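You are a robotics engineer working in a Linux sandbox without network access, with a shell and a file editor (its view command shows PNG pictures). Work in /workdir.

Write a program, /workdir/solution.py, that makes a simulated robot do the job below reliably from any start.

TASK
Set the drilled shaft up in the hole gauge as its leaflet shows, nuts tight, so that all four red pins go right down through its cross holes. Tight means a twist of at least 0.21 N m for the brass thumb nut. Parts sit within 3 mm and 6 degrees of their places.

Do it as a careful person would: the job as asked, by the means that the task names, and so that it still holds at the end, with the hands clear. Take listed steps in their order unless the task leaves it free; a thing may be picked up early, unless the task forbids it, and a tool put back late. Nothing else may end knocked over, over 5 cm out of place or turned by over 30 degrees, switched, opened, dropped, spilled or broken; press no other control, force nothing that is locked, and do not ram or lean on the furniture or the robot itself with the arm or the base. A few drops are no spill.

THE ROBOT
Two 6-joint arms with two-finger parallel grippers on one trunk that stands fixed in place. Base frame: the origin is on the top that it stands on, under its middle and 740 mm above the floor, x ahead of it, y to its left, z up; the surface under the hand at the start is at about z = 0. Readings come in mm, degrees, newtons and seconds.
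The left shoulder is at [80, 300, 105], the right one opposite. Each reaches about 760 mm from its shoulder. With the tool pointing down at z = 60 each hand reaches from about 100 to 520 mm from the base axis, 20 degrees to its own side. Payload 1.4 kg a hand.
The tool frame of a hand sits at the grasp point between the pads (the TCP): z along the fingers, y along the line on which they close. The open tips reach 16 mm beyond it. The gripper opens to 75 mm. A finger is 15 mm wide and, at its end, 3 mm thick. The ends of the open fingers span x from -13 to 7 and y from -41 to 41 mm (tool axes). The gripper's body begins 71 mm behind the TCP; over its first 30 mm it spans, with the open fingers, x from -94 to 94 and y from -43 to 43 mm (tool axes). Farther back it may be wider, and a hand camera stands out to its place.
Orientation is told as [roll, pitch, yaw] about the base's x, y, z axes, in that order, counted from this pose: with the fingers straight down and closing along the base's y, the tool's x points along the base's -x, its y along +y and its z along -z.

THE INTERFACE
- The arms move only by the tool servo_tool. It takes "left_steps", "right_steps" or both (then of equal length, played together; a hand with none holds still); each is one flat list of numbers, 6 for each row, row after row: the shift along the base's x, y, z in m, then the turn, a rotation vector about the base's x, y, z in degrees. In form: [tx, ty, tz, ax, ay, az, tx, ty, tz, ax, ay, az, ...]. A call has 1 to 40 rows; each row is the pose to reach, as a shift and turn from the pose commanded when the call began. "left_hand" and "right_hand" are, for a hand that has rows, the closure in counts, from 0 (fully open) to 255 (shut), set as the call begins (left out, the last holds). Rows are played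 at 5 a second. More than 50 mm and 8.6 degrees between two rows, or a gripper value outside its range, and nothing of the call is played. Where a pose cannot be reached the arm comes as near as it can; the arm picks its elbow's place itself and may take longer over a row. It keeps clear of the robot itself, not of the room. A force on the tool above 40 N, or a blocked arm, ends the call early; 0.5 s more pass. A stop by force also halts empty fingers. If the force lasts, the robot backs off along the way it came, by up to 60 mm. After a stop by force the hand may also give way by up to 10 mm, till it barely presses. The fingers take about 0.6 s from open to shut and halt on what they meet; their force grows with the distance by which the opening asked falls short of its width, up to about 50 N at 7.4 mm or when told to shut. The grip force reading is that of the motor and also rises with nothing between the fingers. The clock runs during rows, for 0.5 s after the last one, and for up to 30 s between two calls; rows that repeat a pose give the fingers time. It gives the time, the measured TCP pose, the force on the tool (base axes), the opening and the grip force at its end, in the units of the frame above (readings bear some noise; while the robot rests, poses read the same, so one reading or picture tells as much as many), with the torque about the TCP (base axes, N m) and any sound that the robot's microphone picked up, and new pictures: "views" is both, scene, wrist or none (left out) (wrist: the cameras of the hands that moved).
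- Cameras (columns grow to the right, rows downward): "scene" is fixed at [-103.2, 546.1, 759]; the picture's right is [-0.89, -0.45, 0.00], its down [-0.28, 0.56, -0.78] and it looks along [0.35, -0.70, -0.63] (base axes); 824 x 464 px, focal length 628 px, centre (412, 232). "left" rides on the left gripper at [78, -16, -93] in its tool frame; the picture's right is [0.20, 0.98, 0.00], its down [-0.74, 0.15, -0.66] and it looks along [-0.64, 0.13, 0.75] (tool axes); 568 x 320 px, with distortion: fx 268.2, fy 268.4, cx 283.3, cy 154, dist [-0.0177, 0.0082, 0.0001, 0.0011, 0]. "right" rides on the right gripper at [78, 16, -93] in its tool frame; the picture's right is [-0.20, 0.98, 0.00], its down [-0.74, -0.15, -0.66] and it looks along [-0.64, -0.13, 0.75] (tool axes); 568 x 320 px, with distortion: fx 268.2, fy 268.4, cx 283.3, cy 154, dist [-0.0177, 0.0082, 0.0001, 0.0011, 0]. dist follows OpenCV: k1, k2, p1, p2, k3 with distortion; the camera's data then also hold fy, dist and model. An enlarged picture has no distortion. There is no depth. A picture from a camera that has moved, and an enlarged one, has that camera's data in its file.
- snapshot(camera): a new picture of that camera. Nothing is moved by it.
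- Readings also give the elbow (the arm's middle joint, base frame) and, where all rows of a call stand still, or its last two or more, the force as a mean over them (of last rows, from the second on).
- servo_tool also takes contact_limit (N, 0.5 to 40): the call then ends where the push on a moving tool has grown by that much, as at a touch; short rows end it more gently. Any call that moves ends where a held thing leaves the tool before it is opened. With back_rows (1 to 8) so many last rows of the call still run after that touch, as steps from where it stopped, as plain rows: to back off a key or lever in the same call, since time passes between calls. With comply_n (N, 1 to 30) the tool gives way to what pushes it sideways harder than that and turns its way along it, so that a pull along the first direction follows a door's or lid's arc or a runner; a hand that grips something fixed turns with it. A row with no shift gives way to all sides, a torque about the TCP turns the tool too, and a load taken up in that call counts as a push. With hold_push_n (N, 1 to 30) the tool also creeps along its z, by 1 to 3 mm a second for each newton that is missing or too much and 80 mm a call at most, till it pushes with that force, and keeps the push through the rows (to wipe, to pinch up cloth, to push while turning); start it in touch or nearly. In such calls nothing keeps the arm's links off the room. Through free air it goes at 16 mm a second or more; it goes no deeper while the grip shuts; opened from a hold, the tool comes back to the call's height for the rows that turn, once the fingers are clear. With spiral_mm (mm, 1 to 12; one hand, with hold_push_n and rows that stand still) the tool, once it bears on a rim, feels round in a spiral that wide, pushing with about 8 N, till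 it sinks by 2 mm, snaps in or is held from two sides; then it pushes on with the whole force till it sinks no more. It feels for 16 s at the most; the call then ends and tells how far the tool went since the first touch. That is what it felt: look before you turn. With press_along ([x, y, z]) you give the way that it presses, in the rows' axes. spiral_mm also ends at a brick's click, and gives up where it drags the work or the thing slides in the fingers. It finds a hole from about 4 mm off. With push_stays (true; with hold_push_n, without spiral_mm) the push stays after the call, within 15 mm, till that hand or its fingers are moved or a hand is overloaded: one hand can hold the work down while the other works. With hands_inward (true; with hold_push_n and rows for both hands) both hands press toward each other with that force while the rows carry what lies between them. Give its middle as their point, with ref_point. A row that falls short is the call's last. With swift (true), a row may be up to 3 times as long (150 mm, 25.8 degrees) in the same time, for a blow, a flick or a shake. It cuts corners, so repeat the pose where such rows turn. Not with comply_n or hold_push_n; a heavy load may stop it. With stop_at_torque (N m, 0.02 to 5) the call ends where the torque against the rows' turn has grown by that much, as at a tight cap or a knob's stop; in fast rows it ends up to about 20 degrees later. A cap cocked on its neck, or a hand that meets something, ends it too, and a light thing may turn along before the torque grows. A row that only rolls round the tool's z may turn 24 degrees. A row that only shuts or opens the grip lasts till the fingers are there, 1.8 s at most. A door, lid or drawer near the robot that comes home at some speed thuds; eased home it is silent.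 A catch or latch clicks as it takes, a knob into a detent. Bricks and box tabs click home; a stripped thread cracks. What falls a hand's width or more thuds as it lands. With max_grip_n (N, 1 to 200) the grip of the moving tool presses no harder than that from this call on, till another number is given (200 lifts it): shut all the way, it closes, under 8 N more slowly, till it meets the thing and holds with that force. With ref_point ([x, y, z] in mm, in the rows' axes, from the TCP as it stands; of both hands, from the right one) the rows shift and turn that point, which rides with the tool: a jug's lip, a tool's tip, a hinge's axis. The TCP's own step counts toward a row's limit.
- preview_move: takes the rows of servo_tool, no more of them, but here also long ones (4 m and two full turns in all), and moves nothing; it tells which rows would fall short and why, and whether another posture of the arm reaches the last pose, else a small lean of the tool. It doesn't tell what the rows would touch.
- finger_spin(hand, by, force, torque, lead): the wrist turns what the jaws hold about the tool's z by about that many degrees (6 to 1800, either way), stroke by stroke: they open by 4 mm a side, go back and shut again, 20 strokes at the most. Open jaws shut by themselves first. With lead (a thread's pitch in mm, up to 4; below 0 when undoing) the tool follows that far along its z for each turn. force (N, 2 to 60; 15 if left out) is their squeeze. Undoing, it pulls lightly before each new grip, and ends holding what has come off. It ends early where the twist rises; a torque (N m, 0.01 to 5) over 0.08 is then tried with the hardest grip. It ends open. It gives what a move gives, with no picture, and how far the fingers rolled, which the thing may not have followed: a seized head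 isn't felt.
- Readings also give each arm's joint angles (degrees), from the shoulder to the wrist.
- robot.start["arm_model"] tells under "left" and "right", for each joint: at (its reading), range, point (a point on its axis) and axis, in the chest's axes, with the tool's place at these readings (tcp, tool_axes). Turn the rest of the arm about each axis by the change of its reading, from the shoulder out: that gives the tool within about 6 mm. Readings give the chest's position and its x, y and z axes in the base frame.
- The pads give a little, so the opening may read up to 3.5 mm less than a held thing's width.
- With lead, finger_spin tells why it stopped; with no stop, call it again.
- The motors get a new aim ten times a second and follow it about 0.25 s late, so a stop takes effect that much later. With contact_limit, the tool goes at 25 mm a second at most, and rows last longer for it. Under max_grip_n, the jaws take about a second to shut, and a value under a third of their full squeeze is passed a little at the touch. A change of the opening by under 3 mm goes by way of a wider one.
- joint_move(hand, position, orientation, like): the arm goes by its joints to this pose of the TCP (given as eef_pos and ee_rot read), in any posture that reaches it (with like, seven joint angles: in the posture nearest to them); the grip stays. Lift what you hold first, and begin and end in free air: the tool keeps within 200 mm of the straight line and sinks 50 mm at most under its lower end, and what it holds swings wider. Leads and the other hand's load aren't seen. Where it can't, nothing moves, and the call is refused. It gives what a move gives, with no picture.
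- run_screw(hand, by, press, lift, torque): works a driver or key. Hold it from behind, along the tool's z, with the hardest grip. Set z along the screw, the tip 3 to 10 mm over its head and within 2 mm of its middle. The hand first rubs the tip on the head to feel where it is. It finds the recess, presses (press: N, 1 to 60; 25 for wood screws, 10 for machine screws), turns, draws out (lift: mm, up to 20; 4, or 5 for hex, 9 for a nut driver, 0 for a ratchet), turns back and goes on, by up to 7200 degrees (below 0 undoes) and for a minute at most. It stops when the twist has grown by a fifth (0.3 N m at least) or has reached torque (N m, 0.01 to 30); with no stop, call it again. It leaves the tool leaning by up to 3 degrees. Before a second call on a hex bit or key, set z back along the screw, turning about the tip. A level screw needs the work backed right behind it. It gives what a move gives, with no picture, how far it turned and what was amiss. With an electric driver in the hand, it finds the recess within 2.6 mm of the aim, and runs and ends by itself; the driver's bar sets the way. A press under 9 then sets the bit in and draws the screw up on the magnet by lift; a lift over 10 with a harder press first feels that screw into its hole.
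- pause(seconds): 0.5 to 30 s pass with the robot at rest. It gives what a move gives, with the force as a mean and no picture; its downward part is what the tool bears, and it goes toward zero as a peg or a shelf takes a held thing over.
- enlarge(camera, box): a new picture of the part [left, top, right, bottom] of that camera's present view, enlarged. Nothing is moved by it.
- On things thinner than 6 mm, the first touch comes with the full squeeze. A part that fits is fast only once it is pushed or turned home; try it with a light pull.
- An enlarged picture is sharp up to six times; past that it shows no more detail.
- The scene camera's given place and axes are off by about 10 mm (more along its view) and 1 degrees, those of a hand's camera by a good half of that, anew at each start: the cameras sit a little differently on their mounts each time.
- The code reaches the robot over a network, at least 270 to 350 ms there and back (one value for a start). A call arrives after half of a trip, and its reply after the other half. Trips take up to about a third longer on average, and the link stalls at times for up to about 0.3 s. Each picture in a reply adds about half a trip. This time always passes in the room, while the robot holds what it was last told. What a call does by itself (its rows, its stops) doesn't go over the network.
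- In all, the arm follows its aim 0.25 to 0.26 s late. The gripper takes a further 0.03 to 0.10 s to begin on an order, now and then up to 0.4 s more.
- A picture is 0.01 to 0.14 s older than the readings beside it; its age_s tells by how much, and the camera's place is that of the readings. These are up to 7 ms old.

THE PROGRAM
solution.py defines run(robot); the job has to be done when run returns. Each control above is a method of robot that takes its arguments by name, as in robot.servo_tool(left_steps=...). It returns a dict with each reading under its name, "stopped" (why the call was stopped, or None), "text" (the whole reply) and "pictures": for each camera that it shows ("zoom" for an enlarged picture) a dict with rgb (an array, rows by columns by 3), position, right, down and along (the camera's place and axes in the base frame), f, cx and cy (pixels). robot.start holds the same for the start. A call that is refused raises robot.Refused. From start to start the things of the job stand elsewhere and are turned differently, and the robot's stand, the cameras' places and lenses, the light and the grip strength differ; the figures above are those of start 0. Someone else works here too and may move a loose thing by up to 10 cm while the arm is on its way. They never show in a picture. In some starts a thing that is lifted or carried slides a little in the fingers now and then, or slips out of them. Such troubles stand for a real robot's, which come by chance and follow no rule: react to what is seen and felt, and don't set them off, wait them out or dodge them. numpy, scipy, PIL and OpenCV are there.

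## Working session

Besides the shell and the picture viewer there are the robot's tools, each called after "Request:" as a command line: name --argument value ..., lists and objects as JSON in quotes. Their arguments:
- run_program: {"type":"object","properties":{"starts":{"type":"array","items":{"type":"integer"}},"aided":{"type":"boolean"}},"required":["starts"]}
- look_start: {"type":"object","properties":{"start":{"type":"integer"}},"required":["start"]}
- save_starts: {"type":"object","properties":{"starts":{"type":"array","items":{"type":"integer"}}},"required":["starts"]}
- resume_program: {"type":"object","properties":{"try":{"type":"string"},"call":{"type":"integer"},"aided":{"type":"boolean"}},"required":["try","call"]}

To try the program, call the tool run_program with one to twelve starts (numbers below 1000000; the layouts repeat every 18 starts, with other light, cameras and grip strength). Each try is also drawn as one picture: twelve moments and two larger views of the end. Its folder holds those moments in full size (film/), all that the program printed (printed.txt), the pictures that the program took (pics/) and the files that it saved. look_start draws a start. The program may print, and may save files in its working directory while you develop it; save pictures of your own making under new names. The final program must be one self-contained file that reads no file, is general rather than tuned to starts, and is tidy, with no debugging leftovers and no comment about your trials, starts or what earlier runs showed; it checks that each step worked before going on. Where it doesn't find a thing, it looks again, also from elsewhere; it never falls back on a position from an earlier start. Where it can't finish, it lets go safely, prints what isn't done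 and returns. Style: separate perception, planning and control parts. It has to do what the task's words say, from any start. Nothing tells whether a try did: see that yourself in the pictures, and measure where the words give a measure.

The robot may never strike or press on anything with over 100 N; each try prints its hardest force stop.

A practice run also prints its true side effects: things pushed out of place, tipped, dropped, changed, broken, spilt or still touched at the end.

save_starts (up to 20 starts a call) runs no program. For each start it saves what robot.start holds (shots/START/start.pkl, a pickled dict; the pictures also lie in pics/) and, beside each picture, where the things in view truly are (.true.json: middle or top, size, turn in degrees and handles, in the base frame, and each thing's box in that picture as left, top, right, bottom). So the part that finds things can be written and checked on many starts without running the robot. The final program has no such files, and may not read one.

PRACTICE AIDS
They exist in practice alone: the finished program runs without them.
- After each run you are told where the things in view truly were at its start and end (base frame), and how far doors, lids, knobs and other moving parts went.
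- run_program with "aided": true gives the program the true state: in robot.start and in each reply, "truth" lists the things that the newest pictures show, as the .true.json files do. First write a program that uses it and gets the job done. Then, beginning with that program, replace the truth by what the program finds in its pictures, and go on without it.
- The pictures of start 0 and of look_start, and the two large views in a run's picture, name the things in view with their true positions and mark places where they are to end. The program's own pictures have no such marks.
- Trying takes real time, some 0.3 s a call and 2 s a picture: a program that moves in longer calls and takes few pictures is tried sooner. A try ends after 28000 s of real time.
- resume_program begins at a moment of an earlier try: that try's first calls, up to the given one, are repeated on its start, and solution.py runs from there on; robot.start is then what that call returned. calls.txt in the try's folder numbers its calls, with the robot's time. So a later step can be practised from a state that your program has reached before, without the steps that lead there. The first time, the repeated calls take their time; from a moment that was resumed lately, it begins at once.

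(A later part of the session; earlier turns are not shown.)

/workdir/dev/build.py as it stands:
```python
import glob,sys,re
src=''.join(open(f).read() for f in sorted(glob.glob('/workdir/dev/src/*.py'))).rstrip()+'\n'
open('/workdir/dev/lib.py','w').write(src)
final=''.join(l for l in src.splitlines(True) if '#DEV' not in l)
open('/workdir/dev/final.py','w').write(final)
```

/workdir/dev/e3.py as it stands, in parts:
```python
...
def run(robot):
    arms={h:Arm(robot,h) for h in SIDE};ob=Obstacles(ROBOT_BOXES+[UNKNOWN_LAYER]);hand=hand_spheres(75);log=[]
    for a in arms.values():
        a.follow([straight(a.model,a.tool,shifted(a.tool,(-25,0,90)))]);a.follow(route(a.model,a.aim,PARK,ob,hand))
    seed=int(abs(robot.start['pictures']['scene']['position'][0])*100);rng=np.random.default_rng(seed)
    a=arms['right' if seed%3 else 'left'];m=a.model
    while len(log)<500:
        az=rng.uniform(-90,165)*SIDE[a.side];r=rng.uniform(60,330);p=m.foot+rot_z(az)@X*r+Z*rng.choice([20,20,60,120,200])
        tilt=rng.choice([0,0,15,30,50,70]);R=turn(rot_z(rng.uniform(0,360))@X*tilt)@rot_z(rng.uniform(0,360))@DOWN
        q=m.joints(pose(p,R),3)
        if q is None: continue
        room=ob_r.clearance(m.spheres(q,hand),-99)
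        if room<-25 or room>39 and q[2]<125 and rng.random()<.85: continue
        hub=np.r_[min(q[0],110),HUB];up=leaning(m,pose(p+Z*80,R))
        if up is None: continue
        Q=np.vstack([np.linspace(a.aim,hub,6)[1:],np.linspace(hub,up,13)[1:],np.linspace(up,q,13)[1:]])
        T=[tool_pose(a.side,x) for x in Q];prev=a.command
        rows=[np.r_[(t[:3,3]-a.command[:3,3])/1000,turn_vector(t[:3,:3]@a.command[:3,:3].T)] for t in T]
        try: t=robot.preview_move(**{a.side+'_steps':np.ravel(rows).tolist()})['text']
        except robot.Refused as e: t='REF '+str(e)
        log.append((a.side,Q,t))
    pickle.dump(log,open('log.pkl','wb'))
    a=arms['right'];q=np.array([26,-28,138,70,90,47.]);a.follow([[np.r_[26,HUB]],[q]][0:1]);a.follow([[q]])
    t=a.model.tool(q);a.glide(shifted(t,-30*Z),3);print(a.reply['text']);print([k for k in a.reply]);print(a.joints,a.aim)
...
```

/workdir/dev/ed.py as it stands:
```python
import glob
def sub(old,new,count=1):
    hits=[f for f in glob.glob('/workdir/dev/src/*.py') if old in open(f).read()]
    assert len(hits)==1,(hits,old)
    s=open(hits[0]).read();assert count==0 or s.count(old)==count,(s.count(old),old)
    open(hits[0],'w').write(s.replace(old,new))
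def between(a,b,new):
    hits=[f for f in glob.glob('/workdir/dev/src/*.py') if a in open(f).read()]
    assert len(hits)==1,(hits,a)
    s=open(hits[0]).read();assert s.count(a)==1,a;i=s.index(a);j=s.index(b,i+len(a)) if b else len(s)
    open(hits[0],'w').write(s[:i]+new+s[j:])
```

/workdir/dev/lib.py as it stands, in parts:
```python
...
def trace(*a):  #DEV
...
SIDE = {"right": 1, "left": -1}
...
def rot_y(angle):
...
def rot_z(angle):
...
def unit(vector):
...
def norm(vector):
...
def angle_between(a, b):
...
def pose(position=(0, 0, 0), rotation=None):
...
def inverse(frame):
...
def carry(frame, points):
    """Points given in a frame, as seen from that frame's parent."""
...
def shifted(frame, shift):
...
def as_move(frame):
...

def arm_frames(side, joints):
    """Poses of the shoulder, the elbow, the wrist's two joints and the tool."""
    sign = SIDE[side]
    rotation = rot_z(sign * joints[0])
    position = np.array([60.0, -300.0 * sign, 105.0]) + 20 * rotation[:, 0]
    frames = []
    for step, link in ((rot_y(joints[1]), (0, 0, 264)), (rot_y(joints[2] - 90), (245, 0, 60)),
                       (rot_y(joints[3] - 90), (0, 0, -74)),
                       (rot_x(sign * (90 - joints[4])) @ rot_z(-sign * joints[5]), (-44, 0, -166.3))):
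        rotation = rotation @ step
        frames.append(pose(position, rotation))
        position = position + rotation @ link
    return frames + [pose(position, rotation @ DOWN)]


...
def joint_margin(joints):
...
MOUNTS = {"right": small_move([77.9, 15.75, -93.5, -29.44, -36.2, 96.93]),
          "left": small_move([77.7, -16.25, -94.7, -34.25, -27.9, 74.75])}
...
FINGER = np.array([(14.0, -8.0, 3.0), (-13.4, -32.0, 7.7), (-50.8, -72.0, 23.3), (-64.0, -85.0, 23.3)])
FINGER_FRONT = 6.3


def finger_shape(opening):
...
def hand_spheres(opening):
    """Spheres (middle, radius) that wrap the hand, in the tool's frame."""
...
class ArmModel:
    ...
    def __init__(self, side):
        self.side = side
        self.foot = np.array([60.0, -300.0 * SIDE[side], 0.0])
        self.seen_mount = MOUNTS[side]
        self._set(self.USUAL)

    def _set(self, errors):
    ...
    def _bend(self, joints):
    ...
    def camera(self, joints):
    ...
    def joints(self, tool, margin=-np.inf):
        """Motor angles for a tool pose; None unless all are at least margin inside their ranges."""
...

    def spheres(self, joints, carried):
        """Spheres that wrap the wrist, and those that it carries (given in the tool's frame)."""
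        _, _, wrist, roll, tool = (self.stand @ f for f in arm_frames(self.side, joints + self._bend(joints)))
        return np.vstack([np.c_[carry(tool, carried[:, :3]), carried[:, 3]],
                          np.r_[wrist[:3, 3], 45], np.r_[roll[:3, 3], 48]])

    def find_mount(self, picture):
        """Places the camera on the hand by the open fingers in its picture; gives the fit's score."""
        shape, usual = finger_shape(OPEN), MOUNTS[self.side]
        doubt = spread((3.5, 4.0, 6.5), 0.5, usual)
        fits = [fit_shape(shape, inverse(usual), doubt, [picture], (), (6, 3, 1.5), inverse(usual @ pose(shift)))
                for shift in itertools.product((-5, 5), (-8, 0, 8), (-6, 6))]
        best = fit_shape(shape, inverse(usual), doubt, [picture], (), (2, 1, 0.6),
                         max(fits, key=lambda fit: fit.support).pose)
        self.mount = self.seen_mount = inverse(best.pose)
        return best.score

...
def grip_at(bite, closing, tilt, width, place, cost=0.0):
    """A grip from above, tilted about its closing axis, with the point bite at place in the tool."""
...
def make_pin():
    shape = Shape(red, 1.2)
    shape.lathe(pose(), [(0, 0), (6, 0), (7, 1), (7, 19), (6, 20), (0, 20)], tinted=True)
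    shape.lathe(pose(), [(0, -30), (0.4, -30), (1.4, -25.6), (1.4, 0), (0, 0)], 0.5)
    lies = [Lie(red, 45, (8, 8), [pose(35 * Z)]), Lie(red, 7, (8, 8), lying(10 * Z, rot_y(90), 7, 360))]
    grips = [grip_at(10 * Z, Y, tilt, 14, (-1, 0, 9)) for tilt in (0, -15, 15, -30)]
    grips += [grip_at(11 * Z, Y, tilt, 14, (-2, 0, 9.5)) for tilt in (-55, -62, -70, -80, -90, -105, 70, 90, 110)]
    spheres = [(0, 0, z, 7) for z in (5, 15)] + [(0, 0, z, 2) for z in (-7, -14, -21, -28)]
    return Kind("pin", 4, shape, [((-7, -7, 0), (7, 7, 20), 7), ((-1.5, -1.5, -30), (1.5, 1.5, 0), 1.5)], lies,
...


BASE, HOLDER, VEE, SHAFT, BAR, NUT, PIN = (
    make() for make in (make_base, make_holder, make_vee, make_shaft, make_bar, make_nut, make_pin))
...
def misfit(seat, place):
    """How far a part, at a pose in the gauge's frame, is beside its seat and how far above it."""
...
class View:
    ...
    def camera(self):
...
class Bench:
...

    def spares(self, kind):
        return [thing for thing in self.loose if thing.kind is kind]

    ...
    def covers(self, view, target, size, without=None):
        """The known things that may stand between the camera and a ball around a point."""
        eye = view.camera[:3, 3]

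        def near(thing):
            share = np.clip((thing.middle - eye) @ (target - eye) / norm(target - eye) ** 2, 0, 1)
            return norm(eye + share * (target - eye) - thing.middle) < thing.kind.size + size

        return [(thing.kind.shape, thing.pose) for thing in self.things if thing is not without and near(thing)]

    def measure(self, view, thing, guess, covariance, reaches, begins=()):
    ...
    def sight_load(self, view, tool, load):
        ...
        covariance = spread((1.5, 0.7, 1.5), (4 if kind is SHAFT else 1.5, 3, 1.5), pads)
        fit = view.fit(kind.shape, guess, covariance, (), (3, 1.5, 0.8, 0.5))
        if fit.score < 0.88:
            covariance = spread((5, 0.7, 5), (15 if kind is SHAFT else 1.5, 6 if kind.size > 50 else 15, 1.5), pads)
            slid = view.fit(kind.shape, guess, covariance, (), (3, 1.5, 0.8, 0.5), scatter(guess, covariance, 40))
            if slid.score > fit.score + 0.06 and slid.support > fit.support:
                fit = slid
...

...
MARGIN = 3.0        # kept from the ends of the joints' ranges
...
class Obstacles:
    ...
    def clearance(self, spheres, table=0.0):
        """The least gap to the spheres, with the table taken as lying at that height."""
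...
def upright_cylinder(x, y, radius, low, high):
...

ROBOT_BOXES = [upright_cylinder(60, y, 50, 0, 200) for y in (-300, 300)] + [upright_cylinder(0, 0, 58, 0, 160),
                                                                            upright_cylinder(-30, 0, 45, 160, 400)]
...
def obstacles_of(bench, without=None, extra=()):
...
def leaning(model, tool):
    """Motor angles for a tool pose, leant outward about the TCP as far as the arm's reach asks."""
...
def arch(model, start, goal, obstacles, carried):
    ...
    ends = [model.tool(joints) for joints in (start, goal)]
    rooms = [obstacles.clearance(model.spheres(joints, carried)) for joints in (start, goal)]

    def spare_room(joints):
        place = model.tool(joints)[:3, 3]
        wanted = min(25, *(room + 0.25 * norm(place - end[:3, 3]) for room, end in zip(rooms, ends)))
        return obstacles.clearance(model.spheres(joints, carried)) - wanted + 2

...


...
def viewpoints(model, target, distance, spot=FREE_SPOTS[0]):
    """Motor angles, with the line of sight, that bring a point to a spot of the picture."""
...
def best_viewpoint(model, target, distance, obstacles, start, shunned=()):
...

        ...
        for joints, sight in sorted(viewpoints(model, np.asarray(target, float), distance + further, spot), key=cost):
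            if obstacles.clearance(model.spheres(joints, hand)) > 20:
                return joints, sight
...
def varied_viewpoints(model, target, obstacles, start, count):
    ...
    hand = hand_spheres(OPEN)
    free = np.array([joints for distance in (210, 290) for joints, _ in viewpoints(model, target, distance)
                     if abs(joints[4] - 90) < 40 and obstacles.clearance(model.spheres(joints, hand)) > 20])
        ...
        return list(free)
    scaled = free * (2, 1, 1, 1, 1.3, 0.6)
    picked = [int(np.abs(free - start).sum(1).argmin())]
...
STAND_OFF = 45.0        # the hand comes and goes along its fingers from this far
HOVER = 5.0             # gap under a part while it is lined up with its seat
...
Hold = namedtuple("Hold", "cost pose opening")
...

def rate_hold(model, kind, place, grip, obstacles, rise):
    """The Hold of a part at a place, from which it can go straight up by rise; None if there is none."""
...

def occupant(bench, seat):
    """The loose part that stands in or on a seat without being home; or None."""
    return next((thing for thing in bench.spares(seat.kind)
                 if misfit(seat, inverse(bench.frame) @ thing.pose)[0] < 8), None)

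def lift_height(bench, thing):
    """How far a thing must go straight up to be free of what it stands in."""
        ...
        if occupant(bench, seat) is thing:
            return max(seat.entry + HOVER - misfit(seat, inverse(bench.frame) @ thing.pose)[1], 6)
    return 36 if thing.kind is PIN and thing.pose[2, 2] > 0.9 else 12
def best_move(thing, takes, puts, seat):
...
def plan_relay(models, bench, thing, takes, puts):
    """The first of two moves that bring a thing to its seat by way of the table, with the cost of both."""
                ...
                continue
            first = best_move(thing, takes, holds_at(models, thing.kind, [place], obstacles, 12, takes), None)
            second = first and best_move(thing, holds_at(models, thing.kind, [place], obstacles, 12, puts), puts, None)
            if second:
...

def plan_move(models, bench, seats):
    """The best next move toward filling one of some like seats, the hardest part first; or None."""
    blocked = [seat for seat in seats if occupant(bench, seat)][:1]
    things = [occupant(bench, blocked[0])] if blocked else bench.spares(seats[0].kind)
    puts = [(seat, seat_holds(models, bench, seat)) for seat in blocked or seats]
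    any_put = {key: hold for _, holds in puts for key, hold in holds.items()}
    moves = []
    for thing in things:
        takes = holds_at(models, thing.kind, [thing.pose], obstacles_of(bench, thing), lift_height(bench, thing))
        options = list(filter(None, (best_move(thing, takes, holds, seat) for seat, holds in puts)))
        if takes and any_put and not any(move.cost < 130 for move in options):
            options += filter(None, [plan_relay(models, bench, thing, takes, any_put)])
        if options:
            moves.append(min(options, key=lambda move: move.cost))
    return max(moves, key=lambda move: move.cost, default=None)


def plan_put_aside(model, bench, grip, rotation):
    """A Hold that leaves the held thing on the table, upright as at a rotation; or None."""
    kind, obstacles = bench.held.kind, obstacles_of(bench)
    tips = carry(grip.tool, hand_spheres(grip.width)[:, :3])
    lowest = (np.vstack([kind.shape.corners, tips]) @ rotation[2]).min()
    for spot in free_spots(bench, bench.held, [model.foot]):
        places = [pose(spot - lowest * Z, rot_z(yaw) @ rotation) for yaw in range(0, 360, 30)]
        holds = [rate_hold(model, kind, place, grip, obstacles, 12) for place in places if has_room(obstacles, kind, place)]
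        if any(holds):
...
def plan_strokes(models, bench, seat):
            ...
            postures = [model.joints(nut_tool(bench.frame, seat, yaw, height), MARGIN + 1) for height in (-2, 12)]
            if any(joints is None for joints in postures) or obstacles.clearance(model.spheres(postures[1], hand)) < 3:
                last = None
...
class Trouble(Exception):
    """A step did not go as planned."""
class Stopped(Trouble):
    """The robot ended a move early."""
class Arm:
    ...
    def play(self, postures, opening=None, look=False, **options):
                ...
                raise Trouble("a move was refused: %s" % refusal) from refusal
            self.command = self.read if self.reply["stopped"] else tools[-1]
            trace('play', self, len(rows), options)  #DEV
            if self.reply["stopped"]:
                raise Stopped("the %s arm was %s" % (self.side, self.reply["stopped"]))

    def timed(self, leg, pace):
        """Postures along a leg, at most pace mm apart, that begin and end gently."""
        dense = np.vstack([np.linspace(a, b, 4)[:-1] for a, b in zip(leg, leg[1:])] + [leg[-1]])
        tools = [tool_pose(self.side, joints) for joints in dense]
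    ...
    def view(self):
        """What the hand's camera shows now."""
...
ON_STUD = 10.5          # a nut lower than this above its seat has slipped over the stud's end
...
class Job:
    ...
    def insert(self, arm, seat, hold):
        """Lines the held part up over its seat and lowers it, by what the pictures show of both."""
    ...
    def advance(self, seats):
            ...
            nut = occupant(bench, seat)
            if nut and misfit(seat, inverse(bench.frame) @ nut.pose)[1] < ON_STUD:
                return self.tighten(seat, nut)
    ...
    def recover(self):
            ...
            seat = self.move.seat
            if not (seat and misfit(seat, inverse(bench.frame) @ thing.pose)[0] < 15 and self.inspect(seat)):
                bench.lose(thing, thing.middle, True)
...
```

```bash
cd /workdir/dev; cat >> t_p3.py <<'E'
m=models['right']
for t in b.spares(PIN):
    ob=obstacles_of(b,t)
    print('pin',t.pose[:3,3].round())
    for g in PIN.grips[4:]:
        for tw in PIN.twins:
            tool=t.pose@tw@g.tool
            if tool[2,2]>-.3 or abs(tool[2,1])>.1: continue
            q=m.joints(tool)
            print(round(angle_between(g.tool[:3,2],-Z)*np.sign(-g.tool[0,2])),None if q is None else (q.round(),round(joint_margin(q)),round(ob.clearance(m.spheres(q,hand_spheres(21)),-12),1),round(m.spheres(q,hand_spheres(21))[:,2].min(),1)))
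E
python3 t_p3.py ../runs/013_start16/state_1141.pkl | tail -n +13; cat /workdir/runs/013_start16/printed.txt | tail -3; python3 truth.py | grep -A14 -E "^16" | head -30
```

```text
pin [147.  -1.   7.]
-55 (array([ 73.,  61.,  51., 102.,  87.,   2.]), -14, -48.8, np.float64(0.6))
-62 (array([73., 53., 62., 92., 88.,  2.]), -4, -34.1, np.float64(1.3))
-70 (array([73., 44., 74., 82., 88.,  2.]), 6, -19.6, np.float64(1.8))
-80 (array([73., 34., 87., 69., 88.,  2.]), 19, -11.8, np.float64(1.2))
-90 (array([73., 24., 99., 56., 88.,  3.]), 32, -4.6, np.float64(0.7))
-105 (array([ 73.,  10., 116.,  38.,  89.,   3.]), 50, 3.0, np.float64(-1.2))
70 (array([  73.,   25.,   98.,   77.,   88., -178.]), -60, -6.9, np.float64(-1.8))
90 (array([  73.,    7.,  121.,   51.,   88., -177.]), -59, 12.6, np.float64(0.6))
110 (array([  74.,   -8.,  143.,   24.,   89., -176.]), -58, 13.7, np.float64(1.7))
pin [376. -76.   6.]
-55 None
-62 None
-70 (array([ 42.,  65.,  36.,  97.,  97., -23.]), -9, -24.4, np.float64(0.5))
-80 (array([ 41.,  50.,  59.,  79.,  93., -25.]), 9, -12.7, np.float64(-0.2))
-90 (array([ 39.,  40.,  75.,  65.,  89., -27.]), 23, -3.2, np.float64(-0.6))
-105 (array([ 36.,  27.,  95.,  45.,  81., -30.]), 43, -4.4, np.float64(-2.5))
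70 (array([ 37.,  41.,  73.,  83.,  98., 153.]), -35, -11.1, np.float64(-3.1))
90 (array([ 33.,  24., 100.,  56.,  89., 146.]), -28, -5.9, np.float64(-0.7))
110 (array([ 27.,  14., 121.,  30.,  76., 142.]), -24, -5.3, np.float64(0.4))
pin [  73. -101.    7.]
-55 (array([113.,  21., 118.,  66., 110., -34.]), 22, -49.3, np.float64(0.2))
-62 (array([111.,  15., 122.,  62., 106., -38.]), 26, -61.1, np.float64(0.9))
-70 (array([108.,   9., 126.,  58., 102., -42.]), 30, -55.5, np.float64(1.2))
-80 (array([103.,   1., 130.,  54.,  95., -48.]), 34, -49.3, np.float64(0.6))
-90 (array([ 98.,  -6., 134.,  50.,  88., -54.]), 38, -40.8, np.float64(0.1))
-105 (array([ 86., -14., 139.,  46.,  74., -64.]), 36, -18.8, np.float64(-1.8))
70 (array([ 93.,  -6., 134.,  61., 105., 122.]), -4, -35.6, np.float64(-2.2))
90 (array([ 76., -14., 141.,  52.,  88., 104.]), 14, -33.6, np.float64(0.2))
110 (array([ 59., -11., 146.,  46.,  68.,  86.]), 29, -7.2, np.float64(1.3))
Trying again: no pin was found that a hand can bring in
EXC Trouble('too many tries')
seated 7 clock 2184.2
16 nut 319,-424,8 y101 | nut 336,-487,8 y-2 | pin 103,-169,7 y-123 t90 | pin 149,-4,7 y162 t90 | pin 378,-78,7 y158 t90 | shaft 427,-135,21 y-90 | bar 414,-389,6 y-94 | hole base 286,-260,39 y-90 | vee 126,-492,15 y1 | vee 261,-485,15 y-51
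17 nut 187,-204,8 y44 | nut 356,-253,8 y88 | pin 174,84,7 y55 t90 | pin 178,150,7 y-144 t90 | pin 364,208,29 y-156 t7 | shaft 410,111,21 y-91 | bar 407,-158,6 y87 | pin holder 326,173,18 y-79 | vee 177,35,15 y-80 | vee 212,-288,15 y24
```

```bash
cd /workdir/dev; cat > t_self5.py <<'E'
from dbg import *
def seg(P,a,b):
    t=np.clip((P[:,:3]-a)@(b-a)/norm(b-a)**2,0,1);return np.linalg.norm(P[:,:3]-a-t[:,None]*(b-a),axis=1)-P[:,3]
for side,q,w in (('right',[26,-27,140,68,90,47],66),('left',[118,-5,146,60,122,-60],34),('right',[146,-20,124,79,130,-31],34)):
    hand=hand_spheres(w);s,e,wr,r,t=arm_frames(side,np.array(q,float))
    P=np.vstack([np.c_[carry(t,hand[:,:3]),hand[:,3]],np.r_[wr[:3,3],45],np.r_[r[:3,3],48]]);foot=np.array([60,-300*SIDE[side],0.])
    d=[seg(P,foot,foot+70*Z),seg(P,s[:3,3],e[:3,3]),seg(P,0*Z,160*Z),seg(P,160*Z-30*X,500*Z-30*X)]
    print(t[:3,3].round(),[round(x.min()) for x in d],[P[x.argmin()].round() for x in d[:2]])
for run in ('013_start4','013_start16','013_start5','013_start0','013_start12','013_start8','013_start3','013_start11'):
    try: pl=pickle.load(open(f'/workdir/runs/{run}/plays.pkl','rb'))
    except Exception: continue
    out=[]
    for c,side,n,f1,f2,aim,q,ld in pl:
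        if q[2]>126:
            hand=hand_spheres(40);s,e,wr,r,t=arm_frames(side,q);P=np.c_[carry(t,hand[:,:3]),hand[:,3]];foot=np.array([60,-300*SIDE[side],0.])
            a,b=round(seg(P,foot,foot+70*Z).min()),round(seg(P,s[:3,3],e[:3,3]).min())
            if a<110 or b<75: out.append((round(c),a,b,round(np.abs(aim-q).max())))
    print(run,out[:30])
E
python3 t_self5.py
```

```text
[ 149. -221.   60.] [77, 47, 173, 187] [array([ 125., -266.,  101.,    3.]), array([ 124., -271.,  112.,    3.])]
[116. 149.  41.] [104, 85, 96, 80] [array([ 30., 178.,  84.,  22.]), array([ 55., 176., 104.,  22.])]
[  18. -122.  167.] [171, 106, 98, 101] [array([   7., -183.,  188.,    3.]), array([  55., -192.,  265.,   24.])]
013_start4 [(279, 99, 72, 1), (282, 100, 72, 1), (285, 109, 75, 0), (1804, 104, 85, 2), (1806, 104, 84, 9), (1807, 104, 85, 9), (1809, 104, 84, 8), (1812, 103, 84, 8), (1814, 103, 84, 8), (1824, 105, 86, 8), (1826, 103, 84, 12), (1828, 103, 84, 12), (1830, 103, 84, 12), (1833, 102, 83, 12), (1835, 103, 84, 11), (1846, 106, 85, 10), (1848, 103, 84, 12), (1850, 103, 84, 11), (1852, 103, 84, 11), (1855, 103, 84, 11), (1857, 103, 84, 11), (1867, 105, 83, 10), (1869, 102, 83, 14), (1871, 102, 83, 13), (1873, 102, 83, 13), (1876, 101, 82, 13), (1878, 101, 82, 13), (1888, 104, 82, 12), (1891, 100, 81, 14), (1893, 100, 81, 14)]
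013_start16 [(1947, 108, 78, 1), (1994, 135, 73, 29), (1996, 134, 72, 29), (1998, 134, 72, 29), (2001, 134, 72, 29), (2003, 134, 72, 29), (2004, 135, 73, 29), (2013, 136, 73, 29), (2018, 120, 67, 30), (2024, 115, 67, 10), (2027, 118, 69, 10), (2030, 118, 70, 10), (2033, 118, 70, 10), (2035, 118, 70, 10)]
013_start5 [(346, 92, 60, 2), (348, 86, 57, 4), (349, 85, 56, 9), (352, 85, 56, 9), (356, 86, 57, 9), (360, 86, 57, 9), (361, 86, 57, 9), (364, 98, 70, 7), (366, 98, 70, 7), (371, 93, 62, 8), (373, 85, 56, 10), (376, 86, 57, 9), (379, 86, 57, 9), (384, 86, 57, 9), (385, 86, 57, 9), (388, 100, 72, 8), (390, 100, 72, 8), (395, 93, 62, 8), (397, 85, 56, 10), (399, 86, 56, 9), (401, 85, 56, 10), (405, 85, 55, 10), (407, 85, 55, 10), (409, 98, 69, 8), (412, 98, 69, 8), (416, 92, 61, 8), (418, 87, 56, 11), (421, 87, 56, 11), (424, 87, 57, 11), (429, 87, 57, 11)]
013_start0 [(206, 102, 77, 1), (210, 95, 76, 0), (213, 95, 77, 0), (216, 98, 74, 0)]
013_start12 [(781, 108, 78, 1), (784, 103, 80, 1)]
```

```bash
cd /workdir/dev; cp -r src src_013; python3 - <<'E'
from ed import *
# ---- own-arm room
sub('''def arm_frames(side, joints):''','''def line_distances(points, a, b):
    shares = np.clip((points - a) @ (b - a) / norm(b - a) ** 2, 0, 1)
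    return np.linalg.norm(points - a - np.multiply.outer(shares, b - a), axis=-1)


def arm_frames(side, joints):''')
sub('''        def near(thing):
            share = np.clip((thing.middle - eye) @ (target - eye) / norm(target - eye) ** 2, 0, 1)
            return norm(eye + share * (target - eye) - thing.middle) < thing.kind.size + size

        return [(thing.kind.shape, thing.pose) for thing in self.things if thing is not without and near(thing)]''',
'''        return [(thing.kind.shape, thing.pose) for thing in self.things
                if thing is not without and line_distances(thing.middle, eye, target) < thing.kind.size + size]''')
sub('''        eye = view.camera[:3, 3]

        return [(thing''','''        eye = view.camera[:3, 3]
        return [(thing''')
between('''    def spheres(self, joints, carried):''','''    def find_mount''','''    def room(self, joints, carried, obstacles, table=0.0):
        """The least gap around the wrist and the spheres that it carries (given in the tool's frame).

        The robot keeps the hand off its own arm by bounds that it does not tell; that gap counts half.
        """
        shoulder, elbow, wrist, roll, tool = (self.stand @ f for f in arm_frames(self.side, joints + self._bend(joints)))
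        spheres = np.vstack([np.c_[carry(tool, carried[:, :3]), carried[:, 3]],
                             np.r_[wrist[:3, 3], 45], np.r_[roll[:3, 3], 48]])
        foot = carry(self.stand, self.foot)
        own = min((line_distances(spheres[:, :3], a, b) - spheres[:, 3]).min() - bound
                  for a, b, bound in ((foot, foot + 70 * Z, 96), (shoulder[:3, 3], elbow[:3, 3], 52)))
        return min(obstacles.clearance(spheres, table), own / 2)

''')
sub('''        self.seen_mount = MOUNTS[side]
''','''        self.seen_mount = MOUNTS[side]
        self.setbacks = []      # tool poses at which a step has failed
''')
sub("obstacles.clearance(model.spheres(joints, carried)) for joints in (start, goal)","model.room(joints, carried, obstacles) for joints in (start, goal)")
sub("return obstacles.clearance(model.spheres(joints, carried)) - wanted + 2","return model.room(joints, carried, obstacles) - wanted + 2")
sub("if obstacles.clearance(model.spheres(joints, hand)) > 20:","if model.room(joints, hand, obstacles) > 20:")
between('''    free = np.array([joints for distance in (210, 290)''','''    scaled = free''','''    free = []
    for distance in (210, 290, 370, 450):
        if distance < 300 or len(free) < 12 * count:
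            free += [joints for joints, _ in viewpoints(model, target, distance)
                     if abs(joints[4] - 90) < 40 and model.room(joints, hand, obstacles) > 20]
    if len(free) < count:
        return free
    free = np.array(free)
''')
sub("obstacles.clearance(model.spheres(postures[1], hand)) < 3","model.room(postures[1], hand, obstacles) < 3")
between('''ROBOT_BOXES =''','''UNKNOWN_LAYER''','''ROBOT_BOXES = [upright_cylinder(60, -300, 50, 0, 200), upright_cylinder(60, 300, 50, 0, 200),
               upright_cylinder(0, 0, 58, 0, 150), upright_cylinder(-35, 0, 48, 150, 400)]
''')
# ---- holds
between('''def rate_hold(''','''def occupant(''','''def sight_cost(model, tool, target, obstacles):
    """A penalty for a flat or a barred line of sight from the hand's camera to a point."""
    eye = carry(tool, model.mount[:3, 3])
    line = np.linspace(eye, target + 30 * unit(eye - target), 12)
    return max(0, angle_between(target - eye, -Z) - 60) + 30 * (obstacles.clearance(np.c_[line, [5] * 12]) < 0)


def rate_hold(model, kind, place, grip, obstacles, rise, exact=False):
    """The Hold of a part at a place, from which it can go straight up by rise; None if there is none.

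    Unless the place must be met exactly, the fingers may at worst graze what lies next to it.
    """
    tool = place @ grip.tool
    if tool[2, 2] > -0.3 or abs(tool[2, 1]) > 0.72:
        return None
    postures = [model.joints(frame, MARGIN) for frame in (tool, shifted(tool, rise * Z))]
    if any(joints is None for joints in postures):
        return None
    way = [postures[0]] + [leaning(model, tool @ pose(-back * Z)) for back in (12, 26, STAND_OFF)]
    if any(joints is None for joints in way):
        return None
    strain = (0.25 * angle_between(tool[:3, 2], -Z) + 30 * abs(tool[2, 1]) + 0.1 * abs(postures[0][5])
              + 0.15 * abs(postures[0][4] - 90) + max(0, 15 - min(map(joint_margin, postures)))
              + sight_cost(model, tool, carry(place, kind.heart), obstacles) * (1 if exact else 0.4))
    for setback in model.setbacks:
        change = as_move(inverse(setback) @ tool)
        strain += 70 * max(0, 1 - norm(change / (40, 40, 40, 35, 35, 35)))
    holds, floor = [], min(0, carry(place, kind.shape.corners)[:, 2].min())
    for gap in (10, 6, 3.5):
        hand = hand_spheres(grip.width + 2 * gap)
        if (carry(tool, hand[:, :3])[:, 2] - hand[:, 3]).min() < floor - 1:
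            continue
        room = min(model.room(joints, hand, obstacles, -12) for joints in way)
        if room > (1 if exact else -6):
            cost = strain + 1.5 * (10 - gap) + 3 * max(0, 8 - room) + 15 * max(0, 1 - room)
            holds.append(Hold(cost, place, grip.width + 2 * gap))
        if not -16 < room < 8:
            break
    return min(holds, key=lambda hold: hold.cost, default=None)


def holds_at(models, kind, place, obstacles, rise, keys=None, exact=False):
    """The best Hold at a place for each (side, grip) that has one."""
    best = {}
    for side, grip in itertools.product(models, kind.grips) if keys is None else keys:
        holds = [rate_hold(models[side], kind, place @ twin, grip, obstacles, rise, exact) for twin in kind.twins]
        if any(holds):
            best[side, grip] = min(filter(None, holds), key=lambda hold: hold.cost)
    return best


def seat_holds(models, frame, seat, obstacles):
    """The Holds in which a part can be brought into a seat; a pin may be let go of a little short."""
    keys, holds = list(itertools.product(models, seat.kind.grips)), {}
    for short in (0, 4, 8) if seat.kind is PIN else (0,):
        found = holds_at(models, seat.kind, shifted(frame @ seat.pose, short * Z), obstacles,
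                         seat.entry + HOVER - short, keys, True)
        holds.update({key: hold._replace(cost=hold.cost + 3 * short) for key, hold in found.items()})
        keys = [key for key in keys if key not in holds]
    return holds


''')
sub("holds_at(models, thing.kind, [place], obstacles, 12, takes)","holds_at(models, thing.kind, place, obstacles, 12, takes)")
sub("holds_at(models, thing.kind, [place], obstacles, 12, puts)","holds_at(models, thing.kind, place, obstacles, 12, puts)")
between('''def plan_move(''','''def plan_put_aside''','''def plan_move(models, bench, seats):
    """The best next move toward filling one of some like seats; or None.

    A part that lies on the gauge goes first, else the one that is hardest to bring in.
    """
    spares = bench.spares(seats[0].kind)
    astray = next((thing for thing in spares if np.all(np.abs(bench.in_gauge(thing)[:2, 3]) < (135, 55))), None)
    obstacles = obstacles_of(bench, astray)
    puts = [(seat, seat_holds(models, bench.frame, seat, obstacles)) for seat in seats
            if occupant(bench, seat) in (None, astray)]
    any_put = {}
    for key, hold in sorted((item for _, holds in puts for item in holds.items()), key=lambda item: -item[1].cost):
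        any_put[key] = hold
    moves = []
    for thing in [astray] if astray else spares:
        takes = holds_at(models, thing.kind, thing.pose, obstacles_of(bench, thing), lift_height(bench, thing))
        options = list(filter(None, (best_move(thing, takes, holds, seat) for seat, holds in puts)))
        if takes and any_put and not any(move.cost < 110 for move in options):
            options += filter(None, [plan_relay(models, bench, thing, takes, any_put)])
        if options:
            moves.append(min(options, key=lambda move: move.cost))
    return max(moves, key=lambda move: move.cost, default=None)


''')
sub('''    def spares(self, kind):''','''    def in_gauge(self, thing):
        return inverse(self.frame) @ thing.pose

    def spares(self, kind):''')
sub('''    return next((thing for thing in bench.spares(seat.kind)
                 if misfit(seat, inverse(bench.frame) @ thing.pose)[0] < 8), None)''','''    return next((thing for thing in bench.spares(seat.kind) if misfit(seat, bench.in_gauge(thing))[0] < 8), None)''')
sub("misfit(seat, inverse(bench.frame) @ thing.pose)[1], 6)","misfit(seat, bench.in_gauge(thing))[1], 6)")
sub("misfit(seat, inverse(bench.frame) @ nut.pose)[1] < ON_STUD","misfit(seat, bench.in_gauge(nut))[1] < ON_STUD")
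sub("misfit(seat, inverse(bench.frame) @ thing.pose)[0] < 15","misfit(seat, bench.in_gauge(thing))[0] < 15")
# ---- pin grips
between('''    grips = [grip_at(10 * Z, Y, tilt, 14, (-1, 0, 9))''','''    spheres = [(0, 0, z, 7) for z in (5, 15)]''','''    grips = [grip_at(10 * Z, Y, tilt, 14, (-1, 0, 9)) for tilt in (0, -15, 15, -30, 30)]
    for tilt, sign in itertools.product((55, 62, 70, 80, 90, 105, 120), (1, -1)):
        # A lying pin is gripped as deeply as the table lets the fingertips, or less for a hand that leans.
        down = rot_y(sign * (90 - tilt)) @ Z
        depth = ((FINGER_TIP - (-1, 0, 0)) @ down).max() - 6.4
        grips += [grip_at(11 * Z, Y, sign * tilt, 14, (-1, 0, (depth + less) / down[2]), 6 * less)
                  for less in ((0, 2.5) if 70 < tilt < 120 else (0,))]
''')
sub('''FINGER_FRONT = 6.3
''','''FINGER_FRONT = 6.3
FINGER_TIP = np.array([(FINGER_FRONT, 0, 16), (0, 0, 16), (-9.8, 0, 12)])
''')
# ---- falling short
sub('''            self.command = self.read if self.reply["stopped"] else tools[-1]
''','''            short = any("out of reach" in key for key in self.reply)
            self.command = self.read if short or self.reply["stopped"] else tools[-1]
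''')
sub('''                raise Stopped("the %s arm was %s" % (self.side, self.reply["stopped"]))
''','''                raise Stopped("the %s arm was %s" % (self.side, self.reply["stopped"]))
            if short:
                trace('short', [v for k, v in self.reply.items() if 'out of reach' in k], self.joints)  #DEV
                raise Trouble("the %s arm fell short of a pose" % self.side)
''')
# ---- covers for the load
sub('''        fit = view.fit(kind.shape, guess, covariance, (), (3, 1.5, 0.8, 0.5))
        if fit.score < 0.88:''','''        covers = self.covers(view, carry(guess, kind.middle), kind.size)
        fit = view.fit(kind.shape, guess, covariance, covers, (3, 1.5, 0.8, 0.5))
        if fit.score < 0.88:''')
sub("slid = view.fit(kind.shape, guess, covariance, (), (3","slid = view.fit(kind.shape, guess, covariance, covers, (3")
sub("if slid.score > fit.score + 0.06 and slid.support > fit.support:","if slid.score > max(fit.score + 0.06, 0.75) and slid.support > fit.support:")
E
python3 build.py; python3 - <<'E'
import sys; sys.path.insert(0,'/workdir/dev')
from dbg import *
for g in PIN.grips:
    lo=[]
    for tw in (rot_z(0),rot_z(180)):
        t=pose(7*Z,rot_y(90)@tw)@g.tool
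        if t[2,2]<-.3: h=hand_spheres(21);lo.append(round((carry(t,h[:,:3])[:,2]-h[:,3]).min(),1))
    print(round(angle_between(g.tool[:3,2],-Z)*np.sign(-g.tool[0,2])),carry(inverse(g.tool),11*Z),lo)
E
```

```text
0 [-1.  0.  8.] []
-15 [-1.26  0.    8.03] []
15 [-0.74  0.    8.03] []
-30 [-1.5   0.    8.13] [np.float64(-32.5)]
30 [-0.5   0.    8.13] [np.float64(-34.6)]
55 [-1.   0.  13.3] [np.float64(0.6)]
-55 [-1.    0.   10.35] [np.float64(0.4)]
62 [-1.    0.   12.63] [np.float64(0.6)]
-62 [-1.    0.    9.43] [np.float64(0.4)]
70 [-1.    0.   11.85] [np.float64(0.6)]
-70 [-1.    0.    8.83] [np.float64(0.6)]
80 [-1.    0.   10.79] [np.float64(0.6)]
80 [-1.    0.   13.33] [np.float64(3.1)]
-80 [-1.    0.    9.32] [np.float64(0.6)]
-80 [-1.    0.   11.86] [np.float64(3.1)]
90 [-1.   0.   9.6] [np.float64(0.6)]
90 [-1.   0.  12.1] [np.float64(3.1)]
-90 [-1.   0.   9.6] [np.float64(0.6)]
-90 [-1.   0.  12.1] [np.float64(3.1)]
105 [-1.    0.    9.11] [np.float64(0.6)]
105 [-1.    0.   11.69] [np.float64(3.1)]
-105 [-1.    0.   11.33] [np.float64(0.6)]
-105 [-1.    0.   13.92] [np.float64(3.1)]
120 [-1.    0.    9.69] [np.float64(0.4)]
-120 [-1.    0.   12.82] [np.float64(0.6)]
```

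```bash
cd /workdir/dev; for s in 4 16 0; do grep -E "turned|resisted" ../runs/013_start$s/log.txt | head -13 | sed -E 's/.*(turned|resisted) ([-0-9.]+) \[[^]]*\] \[([^]]*)\] \[([^]]*)\].*/\1 \2 [\4]/' | tr '\n' ';' ; echo; grep -E "twist" ../runs/013_start$s/log.txt | head -24 | sed -E 's/.*twist ([-0-9.]+) \[[^]]*\] \[([^]]*)\] \[([^]]*)\].*/\1 \3/' | awk '{printf "%s:%s ",$1,$4}'; echo; done; cat /tmp/tw.py | head -20; grep -iE "nut" ../runs/013_start4/*.txt | grep -v log.txt | head
```

```text
turned -353.3 [-0.21, 0.06, 0.06];turned -353.4 [-0.11, -0.02, 0.06];turned -353.1 [0.09, -0.37, 0.03];turned -353.1 [-0.05, -0.14, 0.02];turned -352.7 [0.04, -0.4, 0.08];turned -353.4 [-0.06, -0.08, 0.09];turned -353.2 [-0.1, 0.0, 0.09];turned -353.2 [-0.07, -0.38, 0.08];turned -353.1 [0.09, -0.52, 0.04];resisted -198.0 [-0.11, -0.12, -0.03];resisted -121.7 [0.23, -0.14, -0.12];resisted -120.4 [0.15, -0.08, -0.11];resisted -119.9 [0.23, -0.12, -0.08];
-198.3:0.14 -199.0:0.17 -200.8:0.29 -202.9:0.27 -205.0:0.19 -207.2:0.19 -209.7:0.17 -211.4:0.16 -213.2:0.18 -215.0:0.26 -216.6:0.32 -218.4:0.31 -220.1:0.43 -222.0:0.39 -223.9:0.4 -225.7:0.42 -227.5:0.46 -229.9:0.44 -231.8:0.43 -234.0:0.34 -235.8:0.39 -238.7:0.33 -240.7:0.31 -242.8:0.3 
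turned -348.5 [-0.11, 0.0, 0.06];turned -348.2 [-0.04, 0.03, 0.11];turned -348.3 [-0.08, 0.06, 0.1];turned -348.3 [-0.12, 0.1, 0.07];turned -348.1 [-0.05, -0.09, 0.07];turned -348.1 [-0.09, 0.04, 0.06];turned -348.4 [-0.11, -0.1, 0.06];turned -348.5 [-0.15, 0.03, 0.07];turned -348.7 [-0.12, 0.24, 0.09];resisted -190.4 [-0.03, -0.13, -0.07];resisted -123.9 [0.11, -0.07, -0.07];resisted -115.9 [0.19, -0.1, -0.1];resisted -116.4 [-0.22, -0.03, -0.34];
-190.8:0.12 -191.3:0.19 -193.2:0.25 -194.9:0.24 -197.5:0.18 -199.7:0.16 -201.3:0.23 -203.0:0.25 -204.6:0.32 -206.5:0.32 -208.4:0.34 -210.0:0.38 -211.9:0.42 -213.5:0.46 -215.8:0.51 -216.9:0.51 -219.8:0.49 -221.2:0.54 -223.9:0.46 -226.0:0.42 -228.5:0.34 -230.4:0.33 -232.4:0.3 -234.6:0.28 


import re,sys
for s in sys.argv[1:]:
    cur=None
    for l in open('/workdir/runs/%s/log.txt'%s):
        if ' twist ' in l:
            g=re.findall(r'\[([^\]]*)\]',l);cur.append((float(g[1].split(',')[-1]),float(g[2].split(',')[-1])));continue
        if cur: print(s,t,'h',h,'M',' '.join('%2.0f'%(100*m) for j,m in cur),'| lag max',max(j for j,m in cur));cur=None
        if 'check thumb' in l: h=re.findall(r'\[([^\]]*)\]',l)[0]
        if 'resisted' in l: cur=[];t=l.split()[0]+' '+l.split()[2]
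        if 'strokes' in l or 'TROUBLE' in l and 'nut' in l: print(l.strip())
../runs/013_start4/printed.txt:Trying again: the thumb nut 1 does not go down its stud
../runs/013_start4/printed.txt:Trying again: the thumb nut 2 does not go into its seat
```

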